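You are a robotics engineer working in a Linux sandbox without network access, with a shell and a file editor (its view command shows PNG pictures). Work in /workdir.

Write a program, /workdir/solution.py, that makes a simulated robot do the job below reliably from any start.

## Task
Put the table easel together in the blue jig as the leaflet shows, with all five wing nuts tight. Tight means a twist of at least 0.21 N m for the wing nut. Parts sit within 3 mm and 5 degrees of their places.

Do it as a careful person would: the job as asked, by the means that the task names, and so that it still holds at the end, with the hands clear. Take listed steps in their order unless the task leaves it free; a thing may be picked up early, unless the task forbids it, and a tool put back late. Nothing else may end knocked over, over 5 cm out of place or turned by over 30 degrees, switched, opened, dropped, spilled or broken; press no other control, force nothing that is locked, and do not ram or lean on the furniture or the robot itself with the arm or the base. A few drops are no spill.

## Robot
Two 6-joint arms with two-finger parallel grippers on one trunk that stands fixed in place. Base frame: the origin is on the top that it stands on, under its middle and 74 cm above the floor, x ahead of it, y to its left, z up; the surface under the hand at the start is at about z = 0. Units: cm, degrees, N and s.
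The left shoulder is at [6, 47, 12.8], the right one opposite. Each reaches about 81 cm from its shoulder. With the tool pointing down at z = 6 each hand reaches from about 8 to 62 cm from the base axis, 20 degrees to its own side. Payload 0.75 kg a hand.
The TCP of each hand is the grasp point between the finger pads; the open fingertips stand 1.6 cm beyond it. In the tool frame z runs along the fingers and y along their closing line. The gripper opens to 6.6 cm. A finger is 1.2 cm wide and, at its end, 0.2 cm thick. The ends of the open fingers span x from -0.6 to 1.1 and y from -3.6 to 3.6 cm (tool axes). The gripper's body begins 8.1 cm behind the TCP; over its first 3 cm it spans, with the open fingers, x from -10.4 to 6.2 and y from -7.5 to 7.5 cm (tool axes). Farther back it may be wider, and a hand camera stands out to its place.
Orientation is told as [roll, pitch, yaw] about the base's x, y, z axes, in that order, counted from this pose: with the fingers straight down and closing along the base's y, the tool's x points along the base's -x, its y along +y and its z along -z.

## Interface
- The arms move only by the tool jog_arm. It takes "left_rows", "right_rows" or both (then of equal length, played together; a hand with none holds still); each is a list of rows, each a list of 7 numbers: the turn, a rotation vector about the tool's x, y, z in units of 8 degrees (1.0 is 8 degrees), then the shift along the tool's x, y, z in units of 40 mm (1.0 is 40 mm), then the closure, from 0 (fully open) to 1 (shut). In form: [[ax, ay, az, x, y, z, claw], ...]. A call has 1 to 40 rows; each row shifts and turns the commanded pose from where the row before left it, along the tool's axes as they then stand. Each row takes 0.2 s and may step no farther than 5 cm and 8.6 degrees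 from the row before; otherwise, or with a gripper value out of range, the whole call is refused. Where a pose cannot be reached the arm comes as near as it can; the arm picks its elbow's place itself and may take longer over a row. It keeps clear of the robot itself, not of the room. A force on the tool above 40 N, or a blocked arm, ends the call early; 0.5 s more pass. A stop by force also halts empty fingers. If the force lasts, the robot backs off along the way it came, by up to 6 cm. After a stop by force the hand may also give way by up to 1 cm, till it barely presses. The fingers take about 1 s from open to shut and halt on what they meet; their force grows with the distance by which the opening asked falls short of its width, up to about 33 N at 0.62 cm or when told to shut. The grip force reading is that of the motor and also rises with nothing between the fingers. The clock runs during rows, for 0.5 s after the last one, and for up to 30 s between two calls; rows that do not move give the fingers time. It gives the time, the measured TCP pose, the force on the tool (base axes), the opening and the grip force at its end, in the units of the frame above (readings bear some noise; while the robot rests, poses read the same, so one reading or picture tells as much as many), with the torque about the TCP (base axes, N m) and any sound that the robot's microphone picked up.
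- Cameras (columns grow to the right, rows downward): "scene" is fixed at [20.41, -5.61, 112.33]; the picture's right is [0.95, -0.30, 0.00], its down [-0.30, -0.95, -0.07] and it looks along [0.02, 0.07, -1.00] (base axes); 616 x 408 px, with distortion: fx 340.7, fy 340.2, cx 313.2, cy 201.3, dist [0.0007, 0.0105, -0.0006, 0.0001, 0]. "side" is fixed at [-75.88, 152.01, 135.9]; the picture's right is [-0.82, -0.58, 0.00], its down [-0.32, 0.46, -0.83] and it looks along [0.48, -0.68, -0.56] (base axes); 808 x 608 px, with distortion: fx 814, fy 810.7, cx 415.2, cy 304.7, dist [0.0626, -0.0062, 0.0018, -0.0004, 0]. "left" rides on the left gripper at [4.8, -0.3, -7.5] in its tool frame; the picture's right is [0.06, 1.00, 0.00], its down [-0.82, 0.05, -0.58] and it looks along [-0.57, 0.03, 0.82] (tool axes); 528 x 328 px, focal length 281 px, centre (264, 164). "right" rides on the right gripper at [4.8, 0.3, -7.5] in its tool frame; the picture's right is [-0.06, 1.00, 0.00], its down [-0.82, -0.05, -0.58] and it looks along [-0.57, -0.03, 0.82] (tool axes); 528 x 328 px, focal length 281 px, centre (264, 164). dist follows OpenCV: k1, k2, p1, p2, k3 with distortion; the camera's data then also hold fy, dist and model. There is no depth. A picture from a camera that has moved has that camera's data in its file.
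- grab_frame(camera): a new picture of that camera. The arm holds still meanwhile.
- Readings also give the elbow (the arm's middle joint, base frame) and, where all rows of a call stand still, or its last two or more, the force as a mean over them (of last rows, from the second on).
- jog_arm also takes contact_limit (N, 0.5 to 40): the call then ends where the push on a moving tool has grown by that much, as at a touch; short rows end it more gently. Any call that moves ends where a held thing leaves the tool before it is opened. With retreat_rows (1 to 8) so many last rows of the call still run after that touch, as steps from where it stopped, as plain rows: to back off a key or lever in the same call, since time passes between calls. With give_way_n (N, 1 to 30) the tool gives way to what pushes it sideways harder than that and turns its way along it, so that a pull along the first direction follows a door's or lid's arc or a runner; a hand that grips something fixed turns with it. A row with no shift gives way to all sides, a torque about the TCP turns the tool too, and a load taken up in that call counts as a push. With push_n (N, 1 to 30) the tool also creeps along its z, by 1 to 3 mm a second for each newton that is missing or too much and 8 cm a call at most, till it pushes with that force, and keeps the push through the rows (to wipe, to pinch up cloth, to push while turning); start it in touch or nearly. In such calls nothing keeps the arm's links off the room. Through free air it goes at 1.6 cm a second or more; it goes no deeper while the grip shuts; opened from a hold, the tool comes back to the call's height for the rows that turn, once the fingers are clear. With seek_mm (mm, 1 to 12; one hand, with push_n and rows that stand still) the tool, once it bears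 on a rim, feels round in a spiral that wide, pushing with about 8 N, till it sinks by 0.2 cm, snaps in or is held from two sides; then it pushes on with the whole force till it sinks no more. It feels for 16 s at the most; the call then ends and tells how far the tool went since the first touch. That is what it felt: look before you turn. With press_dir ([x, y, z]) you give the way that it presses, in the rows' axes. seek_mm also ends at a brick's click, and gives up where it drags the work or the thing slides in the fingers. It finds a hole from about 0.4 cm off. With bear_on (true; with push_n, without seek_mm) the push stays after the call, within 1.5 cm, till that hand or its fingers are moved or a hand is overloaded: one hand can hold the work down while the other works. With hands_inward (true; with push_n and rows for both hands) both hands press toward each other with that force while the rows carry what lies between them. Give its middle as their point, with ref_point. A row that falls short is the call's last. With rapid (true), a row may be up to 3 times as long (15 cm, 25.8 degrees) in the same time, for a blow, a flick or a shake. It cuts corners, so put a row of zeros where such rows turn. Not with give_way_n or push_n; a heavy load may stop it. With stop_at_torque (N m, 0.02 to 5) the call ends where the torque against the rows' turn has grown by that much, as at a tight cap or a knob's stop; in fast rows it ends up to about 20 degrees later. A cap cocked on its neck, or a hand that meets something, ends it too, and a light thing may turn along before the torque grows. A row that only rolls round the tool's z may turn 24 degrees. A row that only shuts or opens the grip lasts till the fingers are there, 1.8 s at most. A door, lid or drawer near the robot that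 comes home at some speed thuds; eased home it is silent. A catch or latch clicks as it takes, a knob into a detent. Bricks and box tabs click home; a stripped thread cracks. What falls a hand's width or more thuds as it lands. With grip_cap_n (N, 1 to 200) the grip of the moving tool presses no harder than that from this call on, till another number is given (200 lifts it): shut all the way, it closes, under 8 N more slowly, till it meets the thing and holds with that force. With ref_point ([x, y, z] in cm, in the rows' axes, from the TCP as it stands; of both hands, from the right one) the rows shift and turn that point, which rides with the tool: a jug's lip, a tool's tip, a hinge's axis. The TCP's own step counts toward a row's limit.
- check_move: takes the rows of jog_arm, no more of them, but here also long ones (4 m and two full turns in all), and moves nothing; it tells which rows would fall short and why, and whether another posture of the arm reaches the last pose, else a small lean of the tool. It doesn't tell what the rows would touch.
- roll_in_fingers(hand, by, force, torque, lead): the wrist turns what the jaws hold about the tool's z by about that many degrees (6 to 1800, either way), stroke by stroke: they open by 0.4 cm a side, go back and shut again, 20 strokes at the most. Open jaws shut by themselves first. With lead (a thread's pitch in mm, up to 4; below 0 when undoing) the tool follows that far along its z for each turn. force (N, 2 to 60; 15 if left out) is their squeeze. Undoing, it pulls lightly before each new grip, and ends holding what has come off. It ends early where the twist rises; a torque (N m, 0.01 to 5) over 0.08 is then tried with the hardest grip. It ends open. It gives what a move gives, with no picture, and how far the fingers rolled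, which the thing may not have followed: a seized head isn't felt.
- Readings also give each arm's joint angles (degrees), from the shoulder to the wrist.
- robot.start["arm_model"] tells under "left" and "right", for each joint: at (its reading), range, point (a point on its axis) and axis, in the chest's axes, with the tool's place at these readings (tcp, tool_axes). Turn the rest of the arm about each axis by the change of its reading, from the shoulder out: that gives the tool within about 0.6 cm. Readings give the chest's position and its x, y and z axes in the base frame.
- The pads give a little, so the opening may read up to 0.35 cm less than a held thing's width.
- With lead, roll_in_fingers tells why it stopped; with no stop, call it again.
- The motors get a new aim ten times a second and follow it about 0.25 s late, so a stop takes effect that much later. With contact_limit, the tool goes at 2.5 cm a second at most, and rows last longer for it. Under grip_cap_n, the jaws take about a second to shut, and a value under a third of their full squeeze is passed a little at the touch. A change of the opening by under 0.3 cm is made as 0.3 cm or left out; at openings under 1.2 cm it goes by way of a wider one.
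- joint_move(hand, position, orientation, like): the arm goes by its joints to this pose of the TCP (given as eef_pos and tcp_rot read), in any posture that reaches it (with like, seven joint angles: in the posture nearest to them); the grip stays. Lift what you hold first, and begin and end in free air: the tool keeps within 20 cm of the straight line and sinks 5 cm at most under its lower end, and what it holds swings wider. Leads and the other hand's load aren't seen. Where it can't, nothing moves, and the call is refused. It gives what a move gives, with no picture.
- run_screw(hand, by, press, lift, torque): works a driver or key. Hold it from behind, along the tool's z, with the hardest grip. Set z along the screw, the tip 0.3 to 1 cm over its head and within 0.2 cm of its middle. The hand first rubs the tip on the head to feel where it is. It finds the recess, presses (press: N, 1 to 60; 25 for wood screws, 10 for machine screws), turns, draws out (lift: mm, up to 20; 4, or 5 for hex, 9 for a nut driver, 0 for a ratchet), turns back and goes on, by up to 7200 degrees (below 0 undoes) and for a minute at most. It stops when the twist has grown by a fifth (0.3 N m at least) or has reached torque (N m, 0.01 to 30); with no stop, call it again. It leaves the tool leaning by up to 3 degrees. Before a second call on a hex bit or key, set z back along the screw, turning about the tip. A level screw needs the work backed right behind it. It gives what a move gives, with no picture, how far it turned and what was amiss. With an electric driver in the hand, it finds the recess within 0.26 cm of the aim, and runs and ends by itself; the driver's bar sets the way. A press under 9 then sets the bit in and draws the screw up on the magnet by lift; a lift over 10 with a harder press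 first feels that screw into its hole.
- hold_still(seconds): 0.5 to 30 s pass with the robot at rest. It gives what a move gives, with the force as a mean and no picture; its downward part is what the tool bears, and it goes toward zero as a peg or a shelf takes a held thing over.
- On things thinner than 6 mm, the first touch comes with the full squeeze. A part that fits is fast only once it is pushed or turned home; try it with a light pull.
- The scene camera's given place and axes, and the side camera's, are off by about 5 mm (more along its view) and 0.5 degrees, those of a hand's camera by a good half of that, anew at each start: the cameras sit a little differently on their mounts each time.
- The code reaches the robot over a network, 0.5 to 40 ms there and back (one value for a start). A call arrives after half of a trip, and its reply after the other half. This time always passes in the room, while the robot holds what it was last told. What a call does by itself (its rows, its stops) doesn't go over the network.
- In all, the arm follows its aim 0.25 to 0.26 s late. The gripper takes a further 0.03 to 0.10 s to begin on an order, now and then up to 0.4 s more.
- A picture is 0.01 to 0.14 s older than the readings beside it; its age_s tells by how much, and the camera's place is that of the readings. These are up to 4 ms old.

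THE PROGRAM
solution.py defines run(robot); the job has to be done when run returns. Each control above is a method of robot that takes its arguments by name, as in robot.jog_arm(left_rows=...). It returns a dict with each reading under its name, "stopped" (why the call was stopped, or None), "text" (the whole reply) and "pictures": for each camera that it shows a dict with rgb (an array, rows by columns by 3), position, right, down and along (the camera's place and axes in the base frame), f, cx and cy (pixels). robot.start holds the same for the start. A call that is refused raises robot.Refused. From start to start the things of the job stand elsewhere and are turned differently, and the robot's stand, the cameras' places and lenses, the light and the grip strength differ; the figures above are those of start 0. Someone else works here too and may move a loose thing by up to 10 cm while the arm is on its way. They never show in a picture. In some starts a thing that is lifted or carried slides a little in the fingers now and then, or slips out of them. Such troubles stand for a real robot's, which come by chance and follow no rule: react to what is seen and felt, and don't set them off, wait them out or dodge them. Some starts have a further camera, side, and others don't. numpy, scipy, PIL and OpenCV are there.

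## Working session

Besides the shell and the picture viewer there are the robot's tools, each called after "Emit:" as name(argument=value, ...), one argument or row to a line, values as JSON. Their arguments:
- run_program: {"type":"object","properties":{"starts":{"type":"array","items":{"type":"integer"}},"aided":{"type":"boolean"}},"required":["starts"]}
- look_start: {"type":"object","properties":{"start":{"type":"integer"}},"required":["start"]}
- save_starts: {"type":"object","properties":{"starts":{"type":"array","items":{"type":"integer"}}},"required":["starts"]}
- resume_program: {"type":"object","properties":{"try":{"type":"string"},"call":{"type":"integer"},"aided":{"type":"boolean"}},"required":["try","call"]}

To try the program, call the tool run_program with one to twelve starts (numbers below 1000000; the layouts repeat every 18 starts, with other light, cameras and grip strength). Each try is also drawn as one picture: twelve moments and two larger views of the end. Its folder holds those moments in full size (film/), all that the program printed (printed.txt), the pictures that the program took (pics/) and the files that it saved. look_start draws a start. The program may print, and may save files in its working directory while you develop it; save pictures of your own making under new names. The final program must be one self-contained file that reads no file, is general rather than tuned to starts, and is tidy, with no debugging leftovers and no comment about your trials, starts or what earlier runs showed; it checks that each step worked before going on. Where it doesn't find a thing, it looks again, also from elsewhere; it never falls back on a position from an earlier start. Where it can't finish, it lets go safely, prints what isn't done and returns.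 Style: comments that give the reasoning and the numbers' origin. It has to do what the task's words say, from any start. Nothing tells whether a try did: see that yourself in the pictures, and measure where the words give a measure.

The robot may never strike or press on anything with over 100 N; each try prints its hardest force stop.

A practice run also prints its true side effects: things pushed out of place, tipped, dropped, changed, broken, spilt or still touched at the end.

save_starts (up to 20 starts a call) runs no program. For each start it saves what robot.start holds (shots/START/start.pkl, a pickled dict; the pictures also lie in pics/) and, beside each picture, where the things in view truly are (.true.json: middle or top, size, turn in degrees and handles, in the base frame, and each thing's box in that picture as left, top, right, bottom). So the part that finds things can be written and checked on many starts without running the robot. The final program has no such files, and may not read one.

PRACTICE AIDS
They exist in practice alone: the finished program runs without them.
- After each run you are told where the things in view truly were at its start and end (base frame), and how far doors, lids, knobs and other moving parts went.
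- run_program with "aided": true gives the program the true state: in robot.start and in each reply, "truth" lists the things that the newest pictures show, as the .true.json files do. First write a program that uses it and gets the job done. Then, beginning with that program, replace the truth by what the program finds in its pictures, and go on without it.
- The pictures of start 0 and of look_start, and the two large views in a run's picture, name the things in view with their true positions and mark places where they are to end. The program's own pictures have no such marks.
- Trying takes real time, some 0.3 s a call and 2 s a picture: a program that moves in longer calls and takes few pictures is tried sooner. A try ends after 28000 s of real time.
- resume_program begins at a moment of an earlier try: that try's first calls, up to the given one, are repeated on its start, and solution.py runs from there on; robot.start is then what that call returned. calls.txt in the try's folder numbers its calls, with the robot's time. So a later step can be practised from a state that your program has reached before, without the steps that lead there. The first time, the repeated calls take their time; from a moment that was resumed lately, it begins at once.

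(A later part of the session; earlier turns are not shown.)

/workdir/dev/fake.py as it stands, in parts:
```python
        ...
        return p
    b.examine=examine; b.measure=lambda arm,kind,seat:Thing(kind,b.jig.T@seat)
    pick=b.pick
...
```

```bash
cd /workdir/dev && sed -i "s/lambda arm,kind,seat:Thing/lambda arm,kind,seat,m=None:Thing/" fake.py && python fake.py 4 2>&1 | cut -c1-160 | tail -8
```

```text
   tight {'k': 11, 'M': np.float64(0.5), 'off': array([ 0.,  0., -0.]), 'op': np.float64(1.5), 'lean': np.float64(0.0)}
4 the head rail's right nut True 888 731
   tight {'k': 11, 'M': np.float64(0.4924038765061078), 'off': array([-0., -0., -0.]), 'op': np.float64(1.5), 'lean': np.float64(9.999999999997385)}
4 the middle nut True 1051 845
   tight {'k': 11, 'M': np.float64(0.49627307582066416), 'off': array([ 0.,  0., -0.]), 'op': np.float64(1.5), 'lean': np.float64(6.999999999996902)}
4 the ledge's left nut True 1216 959
   tight {'k': 11, 'M': np.float64(0.49878202512991204), 'off': array([ 0.,  0., -0.]), 'op': np.float64(1.5), 'lean': np.float64(4.000000000000142)}
4 the head rail's left nut True 1495 1176
```

Emit:
run_program(
  starts=[198,199,200,202,204,205,206,207,210,213,214,215],
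  aided=true,
)

```text
start 198: the program ran to its end; ended at 2192 s after 1520 calls; force stops 0; side effects: none; picture: runs/035_start198/film.png
truly, at the start (base frame, cm): picture ledge middle [27.0, -21.9, 3.7], turned -154.0 degrees; head rail middle [33.0, -31.3, 3.0], turned 0.0 degrees; easel leg middle [32.0, 42.7, 1.7], turned -88.0 degrees; easel leg middle [32.3, 37.1, 1.7], turned -88.0 degrees; easel mast middle [32.6, 31.5, 1.7], turned -88.0 degrees; hinged prop middle [44.8, 27.4, 1.5], turned -68.0 degrees; thick washer middle [42.0, -40.1, 2.1], turned -90.0 degrees; wing nut middle [17.5, -38.3, 0.5], turned -100.0 degrees; wing nut middle [26.6, -46.2, 0.9], turned -134.0 degrees; wing nut middle [40.6, -26.3, 1.6], turned 7.0 degrees; wing nut middle [32.8, -46.0, 1.0], turned 153.0 degrees; wing nut middle [46.4, -34.7, 1.6], turned 20.0 degrees; easel jig middle [30.5, -1.6, 2.4], turned -90.0 degrees; rail board middle [33.0, -34.1, 1.0], turned -90.0 degrees; prop leg middle [33.6, 22.8, 1.6], turned to 0.0 degrees (shut 0.0, open 30.0); easel leaflet middle [61.5, -10.6, 13.3], turned -91.0 degrees
truly, at the end (base frame, cm): picture ledge middle [21.9, -0.7, 4.3], turned -91.0 degrees; head rail middle [39.8, -0.9, 5.7], turned 89.0 degrees; easel leg middle [29.2, 7.1, 5.5], turned -101.0 degrees; easel leg middle [29.1, -8.7, 5.5], turned -81.0 degrees; easel mast middle [33.7, -0.8, 5.5], turned -90.0 degrees; hinged prop middle [38.8, -0.9, 6.5], turned -90.0 degrees; thick washer middle [39.8, -0.8, 6.5], turned -118.0 degrees; wing nut middle [17.3, -38.3, 0.5], turned -91.0 degrees; wing nut middle [22.0, 8.5, 7.0], turned 32.0 degrees; wing nut middle [21.8, -9.9, 7.0], turned -45.0 degrees; wing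 nut middle [39.8, -0.9, 7.6], turned 26.0 degrees; wing nut middle [39.7, -6.9, 7.0], turned 135.0 degrees; rail board middle [32.3, -34.2, 1.0], turned -90.0 degrees; leg board middle [32.4, 34.3, 0.6], turned -88.0 degrees; blue team shirt middle [60.4, 37.1, 3.1], its own corners (two of the hem, then the upper outer ends) [[63.6, 38.2, 0.9], [61.0, 38.9, 0.1], [54.6, 45.7, 0.1], [63.1, 27.1, 0.2]], the middle of its top edge [56.0, 35.4, 0.2], 21% lying open; prop leg middle [26.7, -0.8, 6.6], turned to 0.0 degrees (shut 0.0, open 30.0)
truly, parts that move: prop leg turns from 0 (shut) to 30 (open) degrees: 0 at the start, 0 to 0 on the way, 0 at the end
Trouble with the ledge's right nut: practice: break off.
Trouble with the middle nut: no hand can take the nut as it lies.
Trouble with the head rail's left nut: the left arm was stopped: out of reach.
Trouble with the head rail's left nut: no hand can take the nut as it lies.
Trouble with the head rail's left nut: no hand can take the nut as it lies.
Trouble with the head rail's left nut: no hand can take the nut as it lies.
Trouble with the head rail's left nut: no hand can take the nut as it lies.
Trouble with the head rail's left nut: no hand can take the nut as it lies.
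Trouble with the head rail's left nut: no hand can take the nut as it lies.

start 199: the program ran to its end; ended at 2348 s after 1660 calls; force stops 0; side effects: none; picture: runs/035_start199/film.png
truly, at the start (base frame, cm): picture ledge middle [29.9, -24.0, 3.8], turned 20.0 degrees; head rail middle [33.0, -31.3, 3.0], turned 0.0 degrees; easel leg middle [25.2, 37.2, 1.7], turned -68.0 degrees; easel leg middle [29.9, 31.2, 1.7], turned -83.0 degrees; easel mast middle [30.7, 25.7, 1.7], turned -83.0 degrees; hinged prop middle [41.2, 21.4, 1.5], turned -83.0 degrees; thick washer middle [42.0, -40.1, 2.1], turned -90.0 degrees; wing nut middle [16.4, -35.5, 0.5], turned 141.0 degrees; wing nut middle [46.2, -32.6, 1.6], turned -51.0 degrees; wing nut middle [25.7, -43.0, 1.6], turned -43.0 degrees; wing nut middle [45.0, -46.4, 0.9], turned 94.0 degrees; wing nut middle [44.2, -25.7, 1.6], turned -22.0 degrees; easel jig middle [30.5, -1.6, 2.4], turned -90.0 degrees; prop leg middle [29.2, 19.8, 1.6], turned to 0.0 degrees (shut 0.0, open 30.0); rail board middle [33.0, -34.1, 1.0], turned -90.0 degrees; easel leaflet middle [60.0, 1.2, 13.3], turned -86.0 degrees
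truly, at the end (base frame, cm): picture ledge middle [21.6, -1.2, 4.3], turned 89.0 degrees; head rail middle [39.6, -1.5, 5.7], turned 89.0 degrees; easel leg middle [29.0, 6.6, 5.5], turned -101.0 degrees; easel leg middle [28.8, -9.2, 5.5], turned -81.0 degrees; easel mast middle [33.4, -1.4, 5.5], turned -91.0 degrees; hinged prop middle [38.6, -1.5, 6.5], turned -91.0 degrees; thick washer middle [39.7, -1.5, 6.5], turned 155.0 degrees; wing nut middle [39.6, -1.5, 7.6], turned 23.0 degrees; wing nut middle [39.5, -7.5, 7.0], turned -38.0 degrees; wing nut middle [21.8, 8.0, 7.0], turned 43.0 degrees; wing nut middle [39.7, 4.5, 7.0], turned 140.0 degrees; wing nut middle [21.5, -10.4, 7.0], turned -36.0 degrees; rail board middle [32.9, -34.0, 1.0], turned -90.0 degrees; leg board middle [30.3, 28.4, 0.6], turned -83.0 degrees; blue team shirt middle [60.4, 37.0, 3.1], its own corners (two of the hem, then the upper outer ends) [[63.6, 38.2, 0.9], [61.0, 38.8, 0.1], [54.6, 45.7, 0.1], [63.1, 27.1, 0.2]], the middle of its top edge [56.0, 35.4, 0.2], 21% lying open; prop leg middle [26.5, -1.3, 6.6], turned to 0.0 degrees (shut 0.0, open 30.0)
truly, parts that move: prop leg turns from 0 (shut) to 30 (open) degrees: 0 at the start, 0 to 0 on the way, 0 at the end

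start 200: the program ran to its end; ended at 2200 s after 1617 calls; force stops 0; side effects: none; picture: runs/035_start200/film.png
truly, at the start (base frame, cm): picture ledge middle [38.0, -31.1, 3.8], turned 0.0 degrees; head rail middle [37.6, -49.5, 3.0], turned 2.0 degrees; easel leg middle [32.1, 37.2, 1.7], turned -98.0 degrees; easel leg middle [35.5, 28.3, 1.7], turned -98.0 degrees; easel mast middle [34.9, 22.7, 1.7], turned -98.0 degrees; hinged prop middle [43.9, 15.9, 1.5], turned -98.0 degrees; thick washer middle [47.0, -45.1, 2.1], turned -90.0 degrees; wing nut middle [20.2, -34.1, 0.5], turned -169.0 degrees; wing nut middle [50.4, -52.1, 0.9], turned -148.0 degrees; wing nut middle [48.1, -41.4, 1.6], turned -179.0 degrees; wing nut middle [29.0, -43.0, 1.6], turned -114.0 degrees; wing nut middle [48.7, -24.3, 0.5], turned 32.0 degrees; easel jig middle [35.5, -6.6, 2.4], turned -90.0 degrees; prop leg middle [31.9, 17.4, 1.6], turned to 0.0 degrees (shut 0.0, open 30.0); rail board middle [38.0, -39.1, 1.0], turned -90.0 degrees; leg board middle [35.2, 25.5, 0.6], turned -98.0 degrees
truly, at the end (base frame, cm): picture ledge middle [26.8, -6.3, 4.3], turned 90.0 degrees; head rail middle [44.8, -6.5, 5.7], turned 89.0 degrees; easel leg middle [34.2, 1.4, 5.5], turned -100.0 degrees; easel leg middle [34.1, -14.3, 5.5], turned -80.0 degrees; easel mast middle [38.7, -6.5, 5.5], turned -91.0 degrees; hinged prop middle [43.7, -6.5, 6.5], turned -90.0 degrees; thick washer middle [44.8, -6.5, 6.5], turned 125.0 degrees; wing nut middle [26.9, 2.9, 7.0], turned -55.0 degrees; wing nut middle [44.8, -6.5, 7.6], turned -17.0 degrees; wing nut middle [44.7, -12.5, 7.0], turned -39.0 degrees; wing nut middle [44.8, -0.5, 7.0],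 turned 7.0 degrees; wing nut middle [26.8, -15.5, 7.0], turned 138.0 degrees; rail board middle [37.2, -39.0, 1.0], turned -92.0 degrees; leg board middle [35.2, 25.5, 0.6], turned -98.0 degrees; prop leg middle [31.6, -6.5, 6.6], turned to 0.0 degrees (shut 0.0, open 30.0); easel jig middle [35.8, -6.4, 2.4], turned -90.0 degrees
truly, parts that move: prop leg turns from 0 (shut) to 30 (open) degrees: 0 at the start, 0 to 0 on the way, 0 at the end
Trouble with the right leg: the leg is not in its seat.
Trouble with the washer: the fingers did not close on the washer.
Trouble with the ledge's left nut: the fork has slipped off the nut.

start 202: the program ran to its end; ended at 1993 s after 1351 calls; force stops 0; side effects: none; picture: runs/035_start202/film.png
truly, at the start (base frame, cm): picture ledge middle [35.3, -20.1, 2.7], turned 1.0 degrees; head rail middle [51.9, -28.6, 3.0], turned -16.0 degrees; easel leg middle [34.5, 36.8, 1.7], turned 91.0 degrees; easel leg middle [35.9, 31.0, 1.7], turned -83.0 degrees; easel mast middle [36.7, 25.4, 1.7], turned -83.0 degrees; hinged prop middle [42.6, 21.7, 1.5], turned 98.0 degrees; thick washer middle [47.0, -40.1, 2.1], turned -90.0 degrees; wing nut middle [23.2, -27.1, 0.9], turned 55.0 degrees; wing nut middle [37.4, -37.5, 1.6], turned 10.0 degrees; wing nut middle [38.1, -44.1, 1.6], turned 52.0 degrees; wing nut middle [43.3, -45.3, 1.4], turned 67.0 degrees; wing nut middle [46.8, -44.2, 1.6], turned 106.0 degrees; easel jig middle [35.5, -1.6, 2.4], turned -90.0 degrees; rail board middle [38.0, -34.1, 1.0], turned -90.0 degrees; leg board middle [36.3, 28.2, 0.6], turned -83.0 degrees; easel leaflet middle [64.6, -0.9, 13.3], turned -91.0 degrees
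truly, at the end (base frame, cm): picture ledge middle [26.7, -1.2, 4.3], turned 89.0 degrees; head rail middle [44.7, -1.6, 5.7], turned 89.0 degrees; easel leg middle [34.1, 6.5, 5.5], turned -101.0 degrees; easel leg middle [33.9, -9.3, 5.5], turned -81.0 degrees; easel mast middle [38.5, -1.5, 5.5], turned -91.0 degrees; hinged prop middle [43.6, -1.5, 6.5], turned -91.0 degrees; thick washer middle [44.6, -1.6, 6.5], turned 162.0 degrees; wing nut middle [26.5, -10.4, 7.0], turned -37.0 degrees; wing nut middle [44.6, -7.6, 7.0], turned -98.0 degrees; wing nut middle [44.7, -1.6, 7.6], turned 9.0 degrees; wing nut middle [44.8, 4.4, 7.0], turned -112.0 degrees; wing nut middle [26.9, 8.0, 7.0], turned -166.0 degrees; rail board middle [37.9, -34.0, 1.0], turned -90.0 degrees; leg board middle [36.3, 28.2, 0.6], turned -83.0 degrees; prop leg middle [31.5, -1.4, 6.6], turned to 0.0 degrees (shut 0.0, open 30.0); blue team shirt middle [65.4, 37.0, 3.1], its own corners (two of the hem, then the upper outer ends) [[68.6, 38.2, 0.9], [66.0, 38.8, 0.1], [59.6, 45.7, 0.1], [68.1, 27.1, 0.2]], the middle of its top edge [61.0, 35.4, 0.2], 21% lying open
truly, parts that move: prop leg turns from 0 (shut) to 30 (open) degrees: 0 at the start, 0 to 0 on the way, 0 at the end

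start 204: the program ran to its end; ended at 2214 s after 1602 calls; force stops 0; side effects: none; picture: runs/035_start204/film.png
truly, at the start (base frame, cm): picture ledge middle [34.0, -20.2, 2.7], turned -3.0 degrees; head rail middle [24.1, -28.1, 3.0], turned 174.0 degrees; easel leg middle [33.3, 39.4, 1.7], turned -92.0 degrees; easel leg middle [33.0, 33.8, 1.7], turned -92.0 degrees; easel mast middle [32.9, 28.2, 1.7], turned -92.0 degrees; hinged prop middle [36.8, 20.0, 1.7], turned -84.0 degrees; thick washer middle [43.0, -40.2, 2.1], turned -89.0 degrees; wing nut middle [20.5, -37.0, 1.6], turned -55.0 degrees; wing nut middle [37.9, -37.2, 1.6], turned -159.0 degrees; wing nut middle [33.6, -43.5, 1.6], turned -55.0 degrees; wing nut middle [47.3, -31.8, 1.6], turned 45.0 degrees; wing nut middle [39.2, -42.0, 1.6], turned -47.0 degrees; rail board middle [33.9, -34.3, 1.0], turned -89.0 degrees; leg board middle [33.0, 31.0, 0.6], turned -92.0 degrees; blue team shirt middle [60.4, 37.0, 3.1], its own corners (two of the hem, then the upper outer ends) [[63.6, 38.2, 0.9], [61.0, 38.8, 0.1], [54.6, 45.7, 0.1], [63.1, 27.1, 0.2]], the middle of its top edge [56.0, 35.4, 0.2], 21% lying open; easel leaflet middle [61.3, -6.5, 13.3], turned -89.0 degrees
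truly, at the end (base frame, cm): picture ledge middle [21.8, -0.8, 4.3], turned -91.0 degrees; head rail middle [39.8, -1.2, 5.7], turned 89.0 degrees; easel leg middle [29.2, 7.0, 5.5], turned -102.0 degrees; easel leg middle [29.0, -8.9, 5.5], turned -81.0 degrees; easel mast middle [33.7, -1.1, 5.5], turned -91.0 degrees; hinged prop middle [38.7, -1.2, 6.5], turned -92.0 degrees; thick washer middle [39.8, -1.3, 6.5], turned -137.0 degrees; wing nut middle [39.9, 4.8, 7.0], turned -41.0 degrees; wing nut middle [39.6, -7.2, 7.0], turned -95.0 degrees; wing nut middle [22.0, 8.4, 7.0], turned 30.0 degrees; wing nut middle [21.6, -10.0, 7.0], turned -39.0 degrees; wing nut middle [39.8, -1.2, 7.6], turned 28.0 degrees; leg board middle [33.0, 31.0, 0.6], turned -92.0 degrees; rail board middle [33.6, -34.3, 1.0], turned -89.0 degrees; blue team shirt middle [60.4, 37.0, 3.1], its own corners (two of the hem, then the upper outer ends) [[63.6, 38.2, 0.9], [61.0, 38.8, 0.1], [54.6, 45.7, 0.1], [63.1, 27.1, 0.2]], the middle of its top edge [56.0, 35.4, 0.2], 21% lying open; prop leg middle [26.6, -0.9, 6.8], turned to 0.9 degrees (shut 0.0, open 30.0)
truly, parts that move: prop leg turns from 0 (shut) to 30 (open) degrees: 0 at the start, 0 to 4.7 on the way, 0.9 at the end
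Trouble with the prop: the prop is not in its seat.
Trouble with the middle nut: the nut does not sit in the fingers as it should.

start 205: the program ran to its end; ended at 2122 s after 1480 calls; force stops 0; side effects: none; picture: runs/035_start205/film.png
truly, at the start (base frame, cm): picture ledge middle [38.6, -21.8, 1.5], turned -180.0 degrees; head rail middle [32.4, -35.4, 3.0], turned -175.0 degrees; easel leg middle [35.7, 36.2, 1.7], turned -88.0 degrees; easel leg middle [35.9, 30.6, 1.7], turned -88.0 degrees; easel mast middle [36.2, 25.0, 1.7], turned -88.0 degrees; hinged prop middle [47.4, 21.3, 1.5], turned -70.0 degrees; thick washer middle [48.1, -45.0, 2.1], turned -92.0 degrees; wing nut middle [20.2, -32.5, 0.5], turned -93.0 degrees; wing nut middle [29.0, -44.1, 1.6], turned -154.0 degrees; wing nut middle [30.3, -48.9, 1.6], turned 157.0 degrees; wing nut middle [43.7, -47.9, 1.6], turned 165.0 degrees; wing nut middle [39.1, -47.1, 1.6], turned 117.0 degrees; leg board middle [36.1, 27.8, 0.6], turned -88.0 degrees; rail board middle [39.3, -38.7, 1.0], turned -92.0 degrees; blue team shirt middle [65.4, 32.1, 3.1], its own corners (two of the hem, then the upper outer ends) [[68.6, 33.2, 0.9], [66.0, 33.9, 0.1], [59.6, 40.7, 0.1], [68.1, 22.1, 0.2]], the middle of its top edge [61.0, 30.4, 0.2], 21% lying open; prop leg middle [36.0, 17.1, 1.6], turned to 0.0 degrees (shut 0.0, open 30.0)
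truly, at the end (base frame, cm): picture ledge middle [26.9, -5.8, 4.3], turned 90.0 degrees; head rail middle [44.9, -5.9, 5.7], turned -90.0 degrees; easel leg middle [34.3, 2.1, 5.5], turned -100.0 degrees; easel leg middle [34.2, -13.7, 5.5], turned -80.0 degrees; easel mast middle [38.8, -5.8, 5.5], turned -90.0 degrees; hinged prop middle [43.9, -5.9, 6.5], turned -91.0 degrees; thick washer middle [45.0, -5.9, 6.5], turned 102.0 degrees; wing nut middle [26.9, -15.0, 7.0], turned 155.0 degrees; wing nut middle [44.9, -5.9, 7.6], turned 155.0 degrees; wing nut middle [44.9, 0.1, 7.0], turned 13.0 degrees; wing nut middle [27.0, 3.4, 7.0], turned -44.0 degrees; wing nut middle [44.9, -11.9, 7.0], turned -93.0 degrees; rail board middle [39.2, -38.7, 1.0], turned -92.0 degrees; leg board middle [36.1, 27.8, 0.6], turned -88.0 degrees; prop leg middle [31.8, -5.7, 6.6], turned to 0.0 degrees (shut 0.0, open 30.0); easel jig middle [35.9, -5.9, 2.4], turned -90.0 degrees
truly, parts that move: prop leg turns from 0 (shut) to 30 (open) degrees: 0 at the start, 0 to 0 on the way, 0 at the end
Trouble with the ledge: the ledge is no longer where it was.
Trouble with the ledge: the ledge is no longer where it was.

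start 206: the program ran to its end; ended at 2152 s after 1513 calls; force stops 0; side effects: none; picture: runs/035_start206/film.png
truly, at the start (base frame, cm): picture ledge middle [32.5, -25.8, 3.8], turned 5.0 degrees; head rail middle [32.9, -31.0, 3.0], turned 5.0 degrees; easel leg middle [31.9, 39.9, 1.7], turned -89.0 degrees; easel leg middle [32.1, 34.3, 1.7], turned -89.0 degrees; easel mast middle [32.3, 28.7, 1.7], turned -89.0 degrees; hinged prop middle [42.3, 23.3, 1.5], turned -89.0 degrees; thick washer middle [42.6, -39.0, 2.1], turned -85.0 degrees; wing nut middle [18.5, -34.9, 0.9], turned 50.0 degrees; wing nut middle [24.5, -45.3, 1.6], turned 23.0 degrees; wing nut middle [40.7, -42.7, 1.6], turned -158.0 degrees; wing nut middle [46.5, -37.6, 1.6], turned -110.0 degrees; wing nut middle [28.1, -35.7, 1.6], turned -34.0 degrees; rail board middle [33.2, -33.8, 1.0], turned -85.0 degrees; blue team shirt middle [60.4, 37.0, 3.1], its own corners (two of the hem, then the upper outer ends) [[63.6, 38.2, 0.9], [61.0, 38.8, 0.1], [54.6, 45.7, 0.1], [63.1, 27.1, 0.2]], the middle of its top edge [56.0, 35.4, 0.2], 21% lying open; leg board middle [32.2, 31.5, 0.6], turned -89.0 degrees; easel jig middle [30.5, -1.6, 2.4], turned -90.0 degrees
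truly, at the end (base frame, cm): picture ledge middle [22.2, -0.8, 4.3], turned 90.0 degrees; head rail middle [40.1, -0.7, 5.7], turned 90.0 degrees; easel leg middle [29.4, 7.2, 5.5], turned -100.0 degrees; easel leg middle [29.5, -8.6, 5.5], turned -80.0 degrees; easel mast middle [34.0, -0.8, 5.5], turned -90.0 degrees; hinged prop middle [39.1, -0.8, 6.5], turned -90.0 degrees; thick washer middle [40.1, -0.6, 6.5], turned 174.0 degrees; wing nut middle [40.1, -6.7, 7.0], turned 145.0 degrees; wing nut middle [40.1, 5.3, 7.0], turned 26.0 degrees; wing nut middle [22.1, 8.4, 7.0], turned -171.0 degrees; wing nut middle [40.1, -0.7, 7.6], turned 18.0 degrees; wing nut middle [22.2, -10.0, 7.0], turned -35.0 degrees; rail board middle [33.2, -33.7, 1.0], turned -85.0 degrees; leg board middle [32.2, 31.5, 0.6], turned -89.0 degrees; blue team shirt middle [60.4, 37.0, 3.1], its own corners (two of the hem, then the upper outer ends) [[63.6, 38.2, 0.9], [61.0, 38.8, 0.1], [54.6, 45.7, 0.1], [63.1, 27.1, 0.2]], the middle of its top edge [56.0, 35.4, 0.2], 21% lying open; prop leg middle [27.0, -0.8, 6.6], turned to 0.0 degrees (shut 0.0, open 30.0)
truly, parts that move: prop leg turns from 0 (shut) to 30 (open) degrees: 0 at the start, 0 to 0 on the way, 0 at the end
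Trouble with the ledge's left nut: the fork has slipped off the nut.

start 207: the program ran to its end; ended at 2444 s after 1822 calls; force stops 1, the hardest at 41 N; side effects: none; picture: runs/035_start207/film.png
truly, at the start (base frame, cm): picture ledge middle [20.0, -27.7, 3.8], turned 157.0 degrees; head rail middle [28.0, -36.3, 3.0], turned 0.0 degrees; easel leg middle [26.1, 36.7, 1.7], turned -92.0 degrees; easel leg middle [25.9, 31.1, 1.7], turned -92.0 degrees; easel mast middle [25.7, 25.5, 1.7], turned -92.0 degrees; hinged prop middle [38.6, 19.2, 1.5], turned 98.0 degrees; thick washer middle [37.0, -45.1, 2.1], turned -90.0 degrees; wing nut middle [16.2, -35.8, 1.6], turned 94.0 degrees; wing nut middle [33.5, -41.7, 1.6], turned 63.0 degrees; wing nut middle [31.7, -48.0, 1.6], turned -110.0 degrees; wing nut middle [24.0, -42.2, 1.6], turned -119.0 degrees; wing nut middle [39.0, -40.7, 1.6], turned 126.0 degrees; easel jig middle [25.5, -6.6, 2.4], turned -90.0 degrees; easel leaflet middle [55.1, -7.4, 13.3], turned -93.0 degrees; rail board middle [28.0, -39.1, 1.0], turned -90.0 degrees; leg board middle [25.8, 28.3, 0.6], turned -92.0 degrees
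truly, at the end (base frame, cm): picture ledge middle [16.3, -5.9, 4.3], turned -92.0 degrees; head rail middle [34.3, -6.6, 5.7], turned 87.0 degrees; easel leg middle [24.0, 1.7, 5.5], turned -102.0 degrees; easel leg middle [23.4, -14.0, 5.5], turned -82.0 degrees; easel mast middle [28.2, -6.4, 5.5], turned -92.0 degrees; hinged prop middle [33.3, -6.6, 6.5], turned -92.0 degrees; thick washer middle [34.3, -6.6, 6.5], turned -94.0 degrees; wing nut middle [16.0, -15.0, 7.0], turned 144.0 degrees; wing nut middle [34.3, -6.6, 7.6], turned -40.0 degrees; wing nut middle [34.6, -0.6, 7.0], turned 137.0 degrees; wing nut middle [34.1, -12.6, 7.0], turned -81.0 degrees; wing nut middle [16.7, 3.3, 7.0], turned -33.0 degrees; rail board middle [28.1, -39.0, 1.0], turned -90.0 degrees; leg board middle [25.8, 28.3, 0.6], turned -92.0 degrees; blue team shirt middle [55.4, 32.1, 3.1], its own corners (two of the hem, then the upper outer ends) [[58.6, 33.2, 0.9], [56.0, 33.9, 0.1], [49.6, 40.7, 0.1], [58.3, 22.4, 0.1]], the middle of its top edge [51.0, 30.4, 0.2], 21% lying open; prop leg middle [21.1, -6.1, 6.6], turned to 0.0 degrees (shut 0.0, open 30.0)
truly, parts that move: prop leg turns from 0 (shut) to 30 (open) degrees: -0 at the start, -0 to -0 on the way, 0 at the end
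Trouble with the ledge: the ledge does not go into its seat.
Trouble with the left leg: the leg is no longer where it was.
Trouble with the ledge's right nut: practice: break off.

start 210: the program ran to its end; ended at 1884 s after 1306 calls; force stops 0; side effects: none; picture: runs/035_start210/film.png
truly, at the start (base frame, cm): picture ledge middle [35.3, -25.2, 3.8], turned 19.0 degrees; head rail middle [32.7, -32.2, 3.0], turned 8.0 degrees; easel leg middle [32.0, 41.0, 1.7], turned -96.0 degrees; easel leg middle [31.4, 35.5, 1.7], turned -96.0 degrees; easel mast middle [30.9, 29.9, 1.7], turned -96.0 degrees; hinged prop middle [40.2, 23.3, 1.5], turned -96.0 degrees; thick washer middle [42.9, -39.7, 2.1], turned -82.0 degrees; wing nut middle [13.8, -33.5, 0.5], turned 89.0 degrees; wing nut middle [29.4, -37.0, 1.6], turned 144.0 degrees; wing nut middle [34.7, -36.7, 1.6], turned -38.0 degrees; wing nut middle [39.7, -35.6, 1.6], turned -27.0 degrees; wing nut middle [45.2, -35.7, 1.6], turned -146.0 degrees; leg board middle [31.2, 32.7, 0.6], turned -96.0 degrees; blue team shirt middle [60.4, 37.1, 3.1], its own corners (two of the hem, then the upper outer ends) [[63.6, 38.2, 0.9], [61.0, 38.9, 0.1], [54.6, 45.7, 0.1], [63.1, 27.1, 0.2]], the middle of its top edge [56.0, 35.4, 0.2], 21% lying open; rail board middle [33.1, -35.0, 1.0], turned -82.0 degrees; prop leg middle [28.1, 24.6, 1.6], turned to 0.0 degrees (shut 0.0, open 30.0)
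truly, at the end (base frame, cm): picture ledge middle [21.8, -0.6, 4.3], turned 88.0 degrees; head rail middle [39.8, -1.3, 5.7], turned 88.0 degrees; easel leg middle [29.4, 7.0, 5.5], turned -102.0 degrees; easel leg middle [28.8, -8.8, 5.5], turned -82.0 degrees; easel mast middle [33.7, -1.1, 5.5], turned -92.0 degrees; hinged prop middle [38.7, -1.3, 6.5], turned -92.0 degrees; thick washer middle [39.7, -1.3, 6.5], turned 155.0 degrees; wing nut middle [22.2, 8.6, 7.0], turned -171.0 degrees; wing nut middle [39.8, -1.3, 7.6], turned 21.0 degrees; wing nut middle [39.5, -7.3, 7.0], turned -32.0 degrees; wing nut middle [21.4, -9.8, 7.0], turned -34.0 degrees; wing nut middle [40.0, 4.7, 7.0], turned 134.0 degrees; rail board middle [33.1, -35.0, 1.0], turned -82.0 degrees; leg board middle [31.2, 32.7, 0.6], turned -96.0 degrees; blue team shirt middle [60.4, 37.1, 3.1], its own corners (two of the hem, then the upper outer ends) [[63.6, 38.2, 0.9], [61.0, 38.9, 0.1], [54.6, 45.7, 0.1], [63.1, 27.1, 0.2]], the middle of its top edge [56.0, 35.4, 0.2], 21% lying open; prop leg middle [26.5, -0.9, 6.6], turned to 0.0 degrees (shut 0.0, open 30.0)
truly, parts that move: prop leg turns from 0 (shut) to 30 (open) degrees: 0 at the start, 0 to 0 on the way, 0 at the end

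start 213: the program ran to its end; ended at 2140 s after 1492 calls; force stops 0; side effects: none; picture: runs/035_start213/film.png
truly, at the start (base frame, cm): picture ledge middle [37.7, -23.9, 3.8], turned 2.0 degrees; head rail middle [45.0, -27.3, 3.0], turned 0.0 degrees; easel leg middle [34.7, 39.7, 1.7], turned -91.0 degrees; easel leg middle [34.6, 34.1, 1.7], turned -91.0 degrees; easel mast middle [34.6, 28.5, 1.7], turned -91.0 degrees; hinged prop middle [37.5, 23.0, 1.5], turned -70.0 degrees; thick washer middle [47.3, -37.5, 2.1], turned -88.0 degrees; wing nut middle [23.4, -28.7, 1.0], turned 102.0 degrees; wing nut middle [45.5, -32.7, 1.6], turned 33.0 degrees; wing nut middle [29.5, -28.5, 1.6], turned 133.0 degrees; wing nut middle [28.5, -43.2, 1.6], turned 28.0 degrees; wing nut middle [41.5, -44.1, 0.8], turned 114.0 degrees; easel jig middle [35.5, -1.6, 2.4], turned -90.0 degrees; prop leg middle [26.1, 18.9, 1.6], turned to 0.0 degrees (shut 0.0, open 30.0); rail board middle [38.0, -31.9, 1.0], turned -88.0 degrees; leg board middle [34.6, 31.3, 0.6], turned -91.0 degrees
truly, at the end (base frame, cm): picture ledge middle [27.2, -0.8, 4.3], turned 90.0 degrees; head rail middle [45.1, -0.7, 5.7], turned 90.0 degrees; easel leg middle [34.5, 7.1, 5.5], turned -99.0 degrees; easel leg middle [34.5, -8.7, 5.5], turned -80.0 degrees; easel mast middle [39.1, -0.8, 5.5], turned -89.0 degrees; hinged prop middle [44.2, -0.7, 6.5], turned -89.0 degrees; thick washer middle [45.2, -0.7, 6.5], turned -47.0 degrees; wing nut middle [45.2, -6.7, 7.0], turned -20.0 degrees; wing nut middle [45.1, -0.7, 7.6], turned 7.0 degrees; wing nut middle [27.2, -10.0, 7.0], turned -38.0 degrees; wing nut middle [27.1, 8.4, 7.0], turned 34.0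 degrees; wing nut middle [45.1, 5.3, 7.0], turned -86.0 degrees; leg board middle [34.6, 31.3, 0.6], turned -91.0 degrees; rail board middle [38.0, -31.7, 1.0], turned -88.0 degrees; prop leg middle [32.0, -0.8, 6.6], turned to 0.0 degrees (shut 0.0, open 30.0); blue team shirt middle [65.4, 37.1, 3.1], its own corners (two of the hem, then the upper outer ends) [[68.6, 38.2, 0.9], [66.0, 38.9, 0.1], [59.6, 45.7, 0.1], [68.1, 27.1, 0.2]], the middle of its top edge [61.0, 35.4, 0.2], 21% lying open
truly, parts that move: prop leg turns from 0 (shut) to 30 (open) degrees: 0 at the start, 0 to 0 on the way, 0 at the end

start 214: the program ran to its end; ended at 2102 s after 1529 calls; force stops 0; side effects: none; picture: runs/035_start214/film.png
truly, at the start (base frame, cm): picture ledge middle [38.0, -31.3, 3.8], turned 1.0 degrees; head rail middle [38.1, -36.5, 3.0], turned 1.0 degrees; easel leg middle [29.8, 37.0, 1.7], turned -73.0 degrees; easel leg middle [35.5, 28.3, 1.7], turned -96.0 degrees; easel mast middle [35.0, 22.7, 1.7], turned -96.0 degrees; hinged prop middle [44.3, 16.2, 1.5], turned -96.0 degrees; thick washer middle [47.3, -45.1, 2.1], turned -89.0 degrees; wing nut middle [18.5, -40.6, 0.5], turned 55.0 degrees; wing nut middle [34.7, -47.3, 1.6], turned 105.0 degrees; wing nut middle [29.1, -26.4, 0.9], turned -9.0 degrees; wing nut middle [42.8, -48.8, 1.6], turned -37.0 degrees; wing nut middle [49.1, -35.1, 1.6], turned -26.0 degrees; easel jig middle [35.5, -6.6, 2.4], turned -90.0 degrees; prop leg middle [32.2, 17.4, 1.6], turned to 0.0 degrees (shut 0.0, open 30.0); leg board middle [35.2, 25.5, 0.6], turned -96.0 degrees; rail board middle [38.2, -39.3, 1.0], turned -89.0 degrees
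truly, at the end (base frame, cm): picture ledge middle [26.7, -6.6, 4.3], turned 90.0 degrees; head rail middle [44.7, -6.6, 5.7], turned 90.0 degrees; easel leg middle [34.0, 1.3, 5.5], turned -100.0 degrees; easel leg middle [34.1, -14.5, 5.5], turned -80.0 degrees; easel mast middle [38.6, -6.6, 5.5], turned -90.0 degrees; hinged prop middle [43.7, -6.6, 6.5], turned -90.0 degrees; thick washer middle [44.7, -6.6, 6.5], turned 165.0 degrees; wing nut middle [44.7, -12.6, 7.0], turned -97.0 degrees; wing nut middle [26.7, 2.6, 7.0], turned -39.0 degrees; wing nut middle [44.7, -6.6, 7.6], turned -154.0 degrees; wing nut middle [44.7, -0.6, 7.0], turned 5.0 degrees; wing nut middle [26.7, -15.8, 7.0], turned -33.0 degrees; rail board middle [38.2, -39.3, 1.0], turned -89.0 degrees; leg board middle [35.2, 25.5, 0.6], turned -96.0 degrees; prop leg middle [31.5, -6.6, 6.6], turned to 0.0 degrees (shut 0.0, open 30.0); easel jig middle [35.7, -6.6, 2.4], turned -90.0 degrees
truly, parts that move: prop leg turns from 0 (shut) to 30 (open) degrees: 0 at the start, 0 to 0.2 on the way, 0 at the end
Trouble with the prop: the prop is not in its seat.

start 215: the program ran to its end; ended at 1944 s after 1360 calls; force stops 0; side effects: none; picture: runs/035_start215/film.png
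truly, at the start (base frame, cm): picture ledge middle [37.1, -24.2, 3.8], turned 0.0 degrees; head rail middle [37.1, -29.4, 3.0], turned 0.0 degrees; easel leg middle [34.5, 36.0, 1.7], turned -91.0 degrees; easel leg middle [34.4, 30.4, 1.7], turned -91.0 degrees; easel mast middle [34.5, 24.8, 1.7], turned -91.0 degrees; hinged prop middle [32.4, 19.2, 1.5], turned 89.0 degrees; thick washer middle [46.2, -38.2, 2.1], turned -90.0 degrees; wing nut middle [18.1, -32.8, 0.5], turned 175.0 degrees; wing nut middle [28.3, -45.3, 0.5], turned 17.0 degrees; wing nut middle [33.2, -35.1, 2.0], turned -50.0 degrees; wing nut middle [36.6, -40.7, 2.0], turned -30.0 degrees; wing nut middle [50.6, -30.5, 1.6], turned -126.0 degrees; easel jig middle [35.5, -1.6, 2.4], turned -90.0 degrees; prop leg middle [44.6, 19.1, 1.6], turned to 0.0 degrees (shut 0.0, open 30.0); rail board middle [37.1, -32.2, 1.0], turned -90.0 degrees; leg board middle [34.5, 27.6, 0.6], turned -91.0 degrees
truly, at the end (base frame, cm): picture ledge middle [26.8, -1.1, 4.3], turned 89.0 degrees; head rail middle [44.7, -1.3, 5.7], turned 89.0 degrees; easel leg middle [34.1, 6.7, 5.5], turned -101.0 degrees; easel leg middle [34.0, -9.0, 5.5], turned -80.0 degrees; easel mast middle [38.6, -1.3, 5.5], turned -91.0 degrees; hinged prop middle [43.7, -1.3, 6.5], turned -91.0 degrees; thick washer middle [44.7, -1.3, 6.5], turned 177.0 degrees; wing nut middle [44.8, 4.7, 7.0], turned -82.0 degrees; wing nut middle [26.9, 8.1, 7.0], turned -141.0 degrees; wing nut middle [44.6, -7.3, 7.0], turned 78.0 degrees; wing nut middle [44.7, -1.3, 7.6], turned -171.0 degrees; wing nut middle [26.7, -10.3, 7.0], turned -32.0 degrees; rail board middle [37.2, -32.2, 1.0], turned -90.0 degrees; leg board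 middle [34.5, 27.6, 0.6], turned -91.0 degrees; prop leg middle [31.5, -1.2, 6.6], turned to 0.0 degrees (shut 0.0, open 30.0); blue team shirt middle [65.4, 37.0, 3.1], its own corners (two of the hem, then the upper outer ends) [[68.6, 38.2, 0.9], [66.0, 38.8, 0.1], [59.6, 45.7, 0.1], [68.1, 27.1, 0.2]], the middle of its top edge [61.0, 35.4, 0.2], 21% lying open
truly, parts that move: prop leg turns from 0 (shut) to 30 (open) degrees: 0 at the start, 0 to 0 on the way, 0 at the end
Trouble with the head rail: the right arm was stopped: stopped in row 7 (right hand): the held thing left the tool; the commanded pose is now the measured one.
```

```bash
cd /workdir && for n in 198 199 200 202 204 205 206 207 210 213 214 215; do echo "== $n"; grep -E "TROUBLE|tight|squeezed|JIG SLID|route|pushing|GAVE|end real" runs/035_start$n/notes.txt | cut -c1-150; done
```

```text
== 198
[794|963s] TROUBLE step=the ledge's right nut why=practice: break off
[802|978s] JIG SLID #85 r=0.91 n=547 by=-0.03,0.47,0.00,0.00,0.00,-0.55
[857|1070s] tight k=6 M=0.59 off=0.06,0.02,-0.07 op=1.68 lean=0.53
[864|1083s] JIG SLID #88 r=0.86 n=383 by=0.14,0.21,0.00,0.00,0.00,-0.73
[1032|1361s] tight k=11 M=0.51 off=-0.02,0.17,0.36 op=1.30 lean=2.89
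[1043|1384s] TROUBLE step=the middle nut why=no hand can take the nut as it lies
[1204|1620s] JIG SLID #119 r=0.70 n=157 by=0.23,0.17,0.00,0.00,0.00,0.73
[1230|1679s] tight k=12 M=0.44 off=-0.15,0.18,0.27 op=1.66 lean=2.30
[1431|1992s] tight k=12 M=0.57 off=-0.15,0.10,0.18 op=1.68 lean=2.82
[1442|2019s] TROUBLE step=the head rail's left nut why=the left arm was stopped: out of reach
[1455|2044s] TROUBLE step=the head rail's left nut why=no hand can take the nut as it lies
[1467|2071s] TROUBLE step=the head rail's left nut why=no hand can take the nut as it lies
[1479|2098s] TROUBLE step=the head rail's left nut why=no hand can take the nut as it lies
[1491|2125s] TROUBLE step=the head rail's left nut why=no hand can take the nut as it lies
[1503|2153s] TROUBLE step=the head rail's left nut why=no hand can take the nut as it lies
[1515|2180s] TROUBLE step=the head rail's left nut why=no hand can take the nut as it lies
[1515|2180s] GAVE UP step=the head rail's left nut
[1520|2192s] end real=2938.41
== 199
[736|930s] tight k=11 M=0.42 off=-0.16,0.09,0.03 op=1.71 lean=1.20
[742|942s] JIG SLID #80 r=0.80 n=606 by=0.05,0.53,0.00,0.00,0.00,-0.59
[879|1164s] tight k=11 M=0.48 off=-0.22,0.26,0.24 op=1.74 lean=2.20
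[905|1198s] squeezed op=1.85 F=1.50,2.90,2.70 tr=[38.6,-1.4,6.5]y-81.0t0 jig=[30.6,-1.3,2.4]y-91.0t0
[1091|1484s] tight k=12 M=0.44 off=-0.13,0.11,-0.33 op=1.61 lean=2.65
[1148|1564s] squeezed op=1.81 F=-0.40,-1.10,1.70 tr=[38.6,-1.4,6.5]y-91.0t0 jig=[30.6,-1.3,2.4]y-91.0t0
[1178|1599s] tight k=0 M=0.42 off=-0.13,0.14,0.31 op=1.67 lean=3.66
[1417|1966s] tight k=12 M=0.45 off=-0.06,0.20,0.35 op=1.75 lean=1.42
[1651|2332s] tight k=12 M=0.50 off=-0.10,0.17,-0.29 op=1.34 lean=0.73
[1660|2348s] end real=3162.21
== 200
[324|404s] TROUBLE step=the right leg why=the leg is not in its seat
[695|787s] TROUBLE step=the washer why=the fingers did not close on the washer
[935|1140s] tight k=11 M=0.43 off=0.07,-0.00,-0.09 op=1.56 lean=1.78
[1076|1362s] tight k=11 M=0.52 off=-0.14,0.27,0.11 op=1.67 lean=1.92
[1216|1587s] tight k=12 M=0.41 off=0.02,0.07,-0.26 op=1.67 lean=2.06
[1379|1836s] TROUBLE step=the ledge's left nut why=the fork has slipped off the nut
[1420|1892s] tight k=0 M=0.70 off=-0.10,-0.12,-0.33 op=1.53 lean=0.39
[1608|2182s] tight k=12 M=0.44 off=0.08,0.02,-0.05 op=1.77 lean=11.33
[1617|2200s] end real=2992.66
== 202
[418|523s] route faults=2 n=4 why=q[] wall[[63. 26. 13.]] head5.7
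[677|906s] tight k=11 M=0.49 off=-0.10,0.11,0.21 op=1.64 lean=1.44
[825|1145s] tight k=12 M=0.67 off=-0.09,0.17,-0.01 op=1.69 lean=1.39
[965|1377s] tight k=12 M=0.45 off=-0.11,0.17,-0.14 op=1.67 lean=8.26
[1114|1618s] tight k=12 M=0.42 off=-0.20,0.03,-0.33 op=1.60 lean=7.21
[1294|1876s] JIG SLID #127 r=0.80 n=118 by=0.12,0.32,0.00,0.00,0.00,-0.50
[1342|1976s] tight k=12 M=0.48 off=0.04,-0.10,0.10 op=1.69 lean=7.47
[1351|1992s] end real=2770.95
== 204
[536|622s] TROUBLE step=the prop why=the prop is not in its seat
[857|1047s] tight k=11 M=0.44 off=-0.01,0.07,-0.01 op=1.71 lean=2.03
[864|1059s] JIG SLID #88 r=0.84 n=447 by=0.14,0.26,0.00,0.00,0.00,-0.67
[1012|1289s] tight k=12 M=0.68 off=-0.13,-0.10,-0.40 op=1.71 lean=2.25
[1126|1452s] TROUBLE step=the middle nut why=the nut does not sit in the fingers as it should
[1293|1710s] tight k=12 M=0.41 off=-0.25,0.15,0.06 op=1.68 lean=3.36
[1445|1954s] tight k=12 M=0.55 off=-0.40,0.12,-0.44 op=1.65 lean=2.26
[1576|2165s] JIG SLID #148 r=0.59 n=204 by=0.10,0.31,0.00,0.00,0.00,-0.60
[1593|2198s] tight k=12 M=0.52 off=-0.06,0.11,-0.01 op=1.68 lean=2.78
[1602|2214s] end real=2995.02
== 205
[71|125s] TROUBLE step=the ledge why=the ledge is no longer where it was
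[129|209s] TROUBLE step=the ledge why=the ledge is no longer where it was
[773|1036s] tight k=11 M=0.41 off=-0.12,0.18,0.20 op=1.71 lean=2.03
[932|1287s] tight k=12 M=0.69 off=-0.06,-0.23,-0.39 op=1.67 lean=1.53
[958|1319s] squeezed op=1.83 F=-1.10,-2.10,1.40 tr=[43.6,-6.6,6.5]y-81.0t2 jig=[35.6,-6.4,2.4]y-90.0t0
[1100|1538s] tight k=12 M=0.44 off=-0.25,0.38,-0.40 op=1.64 lean=1.88
[1128|1578s] JIG SLID #118 r=0.74 n=331 by=0.22,0.33,0.00,0.00,0.00,0.32
[1156|1617s] squeezed op=1.80 F=-1.00,-0.50,3.10 tr=[43.7,-6.4,6.5]y-91.0t0 jig=[35.7,-6.4,2.4]y-90.0t0
[1182|1651s] tight k=0 M=0.52 off=-0.12,0.30,-0.04 op=1.30 lean=0.89
[1330|1880s] tight k=11 M=0.47 off=0.03,0.10,0.01 op=1.46 lean=1.01
[1446|2053s] JIG SLID #148 r=0.62 n=146 by=0.16,0.33,0.00,0.00,0.00,-0.55
[1471|2106s] tight k=12 M=0.44 off=-0.23,0.15,-0.18 op=1.61 lean=9.79
[1480|2122s] end real=2908.36
== 206
[709|910s] tight k=11 M=0.52 off=0.11,0.03,-0.11 op=1.74 lean=1.47
[897|1174s] JIG SLID #95 r=0.69 n=101 by=0.17,0.48,0.00,0.00,0.00,-1.55
[936|1260s] tight k=11 M=0.46 off=-0.13,0.32,0.29 op=1.68 lean=1.00
[942|1270s] JIG SLID #96 r=0.79 n=446 by=-0.07,-0.24,0.00,0.00,0.00,0.93
[1084|1491s] tight k=12 M=0.51 off=-0.00,0.13,0.28 op=1.71 lean=3.63
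[1188|1632s] JIG SLID #122 r=0.62 n=218 by=-0.15,-0.17,0.00,0.00,0.00,-0.79
[1228|1721s] TROUBLE step=the ledge's left nut why=the fork has slipped off the nut
[1274|1783s] tight k=0 M=0.45 off=0.26,-0.02,0.42 op=1.65 lean=0.02
[1477|2076s] JIG SLID #142 r=0.64 n=185 by=0.40,0.49,0.00,0.00,0.00,1.13
[1498|2125s] JIG SLID #143 r=0.66 n=190 by=0.25,0.51,0.00,0.00,0.00,-0.18
[1504|2136s] tight k=12 M=0.49 off=-0.26,0.16,-0.16 op=1.74 lean=14.92
[1510|2145s] JIG SLID #144 r=0.78 n=283 by=0.08,-0.31,0.00,0.00,0.00,0.71
[1513|2152s] end real=3091.58
== 207
[274|322s] TROUBLE step=the ledge why=the ledge does not go into its seat
[653|734s] TROUBLE step=the left leg why=the leg is no longer where it was
[812|922s] route faults=2 n=2 why=q[] wall[[58. 25.  9.]] head8.0
[1038|1206s] TROUBLE step=the ledge's right nut why=practice: break off
[1117|1344s] tight k=10 M=0.43 off=0.01,-0.08,-0.02 op=1.70 lean=0.26
[1123|1355s] JIG SLID #116 r=0.76 n=535 by=-0.20,0.41,0.00,0.00,0.00,-1.71
[1311|1640s] tight k=12 M=0.51 off=-0.07,-0.34,-0.05 op=1.87 lean=2.78
[1454|1860s] tight k=11 M=0.44 off=-0.13,0.11,-0.12 op=1.68 lean=0.58
[1637|2149s] tight k=11 M=0.41 off=-0.04,0.01,0.10 op=1.70 lean=7.63
[1813|2425s] tight k=11 M=0.46 off=-0.05,0.05,0.18 op=1.74 lean=1.64
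[1822|2444s] end real=3512.00
== 210
[672|871s] tight k=11 M=0.52 off=-0.31,0.13,-0.02 op=1.38 lean=0.98
[678|882s] JIG SLID #74 r=0.74 n=601 by=0.15,0.37,0.00,0.00,0.00,-1.38
[811|1092s] tight k=11 M=0.45 off=-0.17,0.17,-0.03 op=1.66 lean=2.34
[959|1327s] tight k=12 M=0.56 off=-0.26,0.10,-0.19 op=1.66 lean=3.05
[1115|1575s] tight k=12 M=0.48 off=-0.33,0.10,-0.27 op=1.36 lean=7.19
[1297|1869s] tight k=12 M=0.63 off=0.05,0.20,-0.13 op=1.24 lean=2.79
[1303|1878s] JIG SLID #124 r=0.80 n=525 by=0.11,0.26,0.00,0.00,0.00,-0.84
[1306|1884s] end real=2681.60
== 213
[667|845s] tight k=11 M=0.48 off=0.10,0.03,0.24 op=1.64 lean=1.86
[851|1138s] tight k=12 M=0.46 off=-0.23,0.32,0.00 op=1.68 lean=3.72
[957|1286s] JIG SLID #102 r=0.66 n=184 by=0.30,0.50,0.00,0.00,0.00,-0.12
[977|1335s] JIG SLID #103 r=0.78 n=184 by=0.31,0.22,0.00,0.00,0.00,0.42
[994|1371s] tight k=12 M=0.55 off=-0.20,0.37,-0.26 op=1.60 lean=10.68
[1221|1717s] tight k=12 M=0.49 off=-0.16,0.03,0.25 op=1.72 lean=7.02
[1483|2124s] tight k=12 M=0.54 off=0.14,0.28,-0.27 op=1.64 lean=2.52
[1492|2140s] end real=2901.68
== 214
[472|563s] TROUBLE step=the prop why=the prop is not in its seat
[840|1013s] tight k=11 M=0.47 off=-0.13,0.21,0.11 op=1.66 lean=4.23
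[1036|1322s] tight k=13 M=0.73 off=-0.15,-0.06,-0.12 op=1.42 lean=0.98
[1099|1398s] JIG SLID #118 r=0.79 n=160 by=-0.06,-0.43,0.00,0.00,0.00,0.30
[1151|1506s] tight k=12 M=0.54 off=-0.14,0.13,0.11 op=1.30 lean=1.71
[1298|1739s] tight k=11 M=0.46 off=0.02,-0.02,-0.22 op=1.66 lean=1.65
[1520|2085s] tight k=12 M=0.55 off=-0.16,0.10,0.09 op=1.68 lean=10.64
[1526|2096s] JIG SLID #150 r=0.74 n=288 by=0.24,0.43,0.00,0.00,0.00,-0.07
[1529|2102s] end real=3114.39
== 215
[141|205s] TROUBLE step=the head rail why=the right arm was stopped: stopped in row 7 (right hand): the held thing left the tool; the commanded pose i
[748|964s] tight k=11 M=0.44 off=-0.04,0.16,0.19 op=1.47 lean=0.98
[860|1147s] tight k=12 M=0.77 off=-0.04,0.25,0.02 op=1.72 lean=1.28
[964|1319s] tight k=12 M=0.43 off=-0.04,0.04,0.23 op=1.68 lean=7.52
[1002|1381s] route faults=1 n=2 why=q[] wall[[ 26. -57.  19.]] head7.7
[1116|1535s] JIG SLID #117 r=0.54 n=179 by=0.28,0.37,0.00,0.00,0.00,-0.31
[1153|1614s] tight k=12 M=0.44 off=-0.01,0.27,-0.04 op=1.68 lean=5.53
[1351|1926s] tight k=12 M=0.47 off=0.10,0.13,-0.27 op=1.60 lean=2.40
[1360|1944s] end real=2857.30
```

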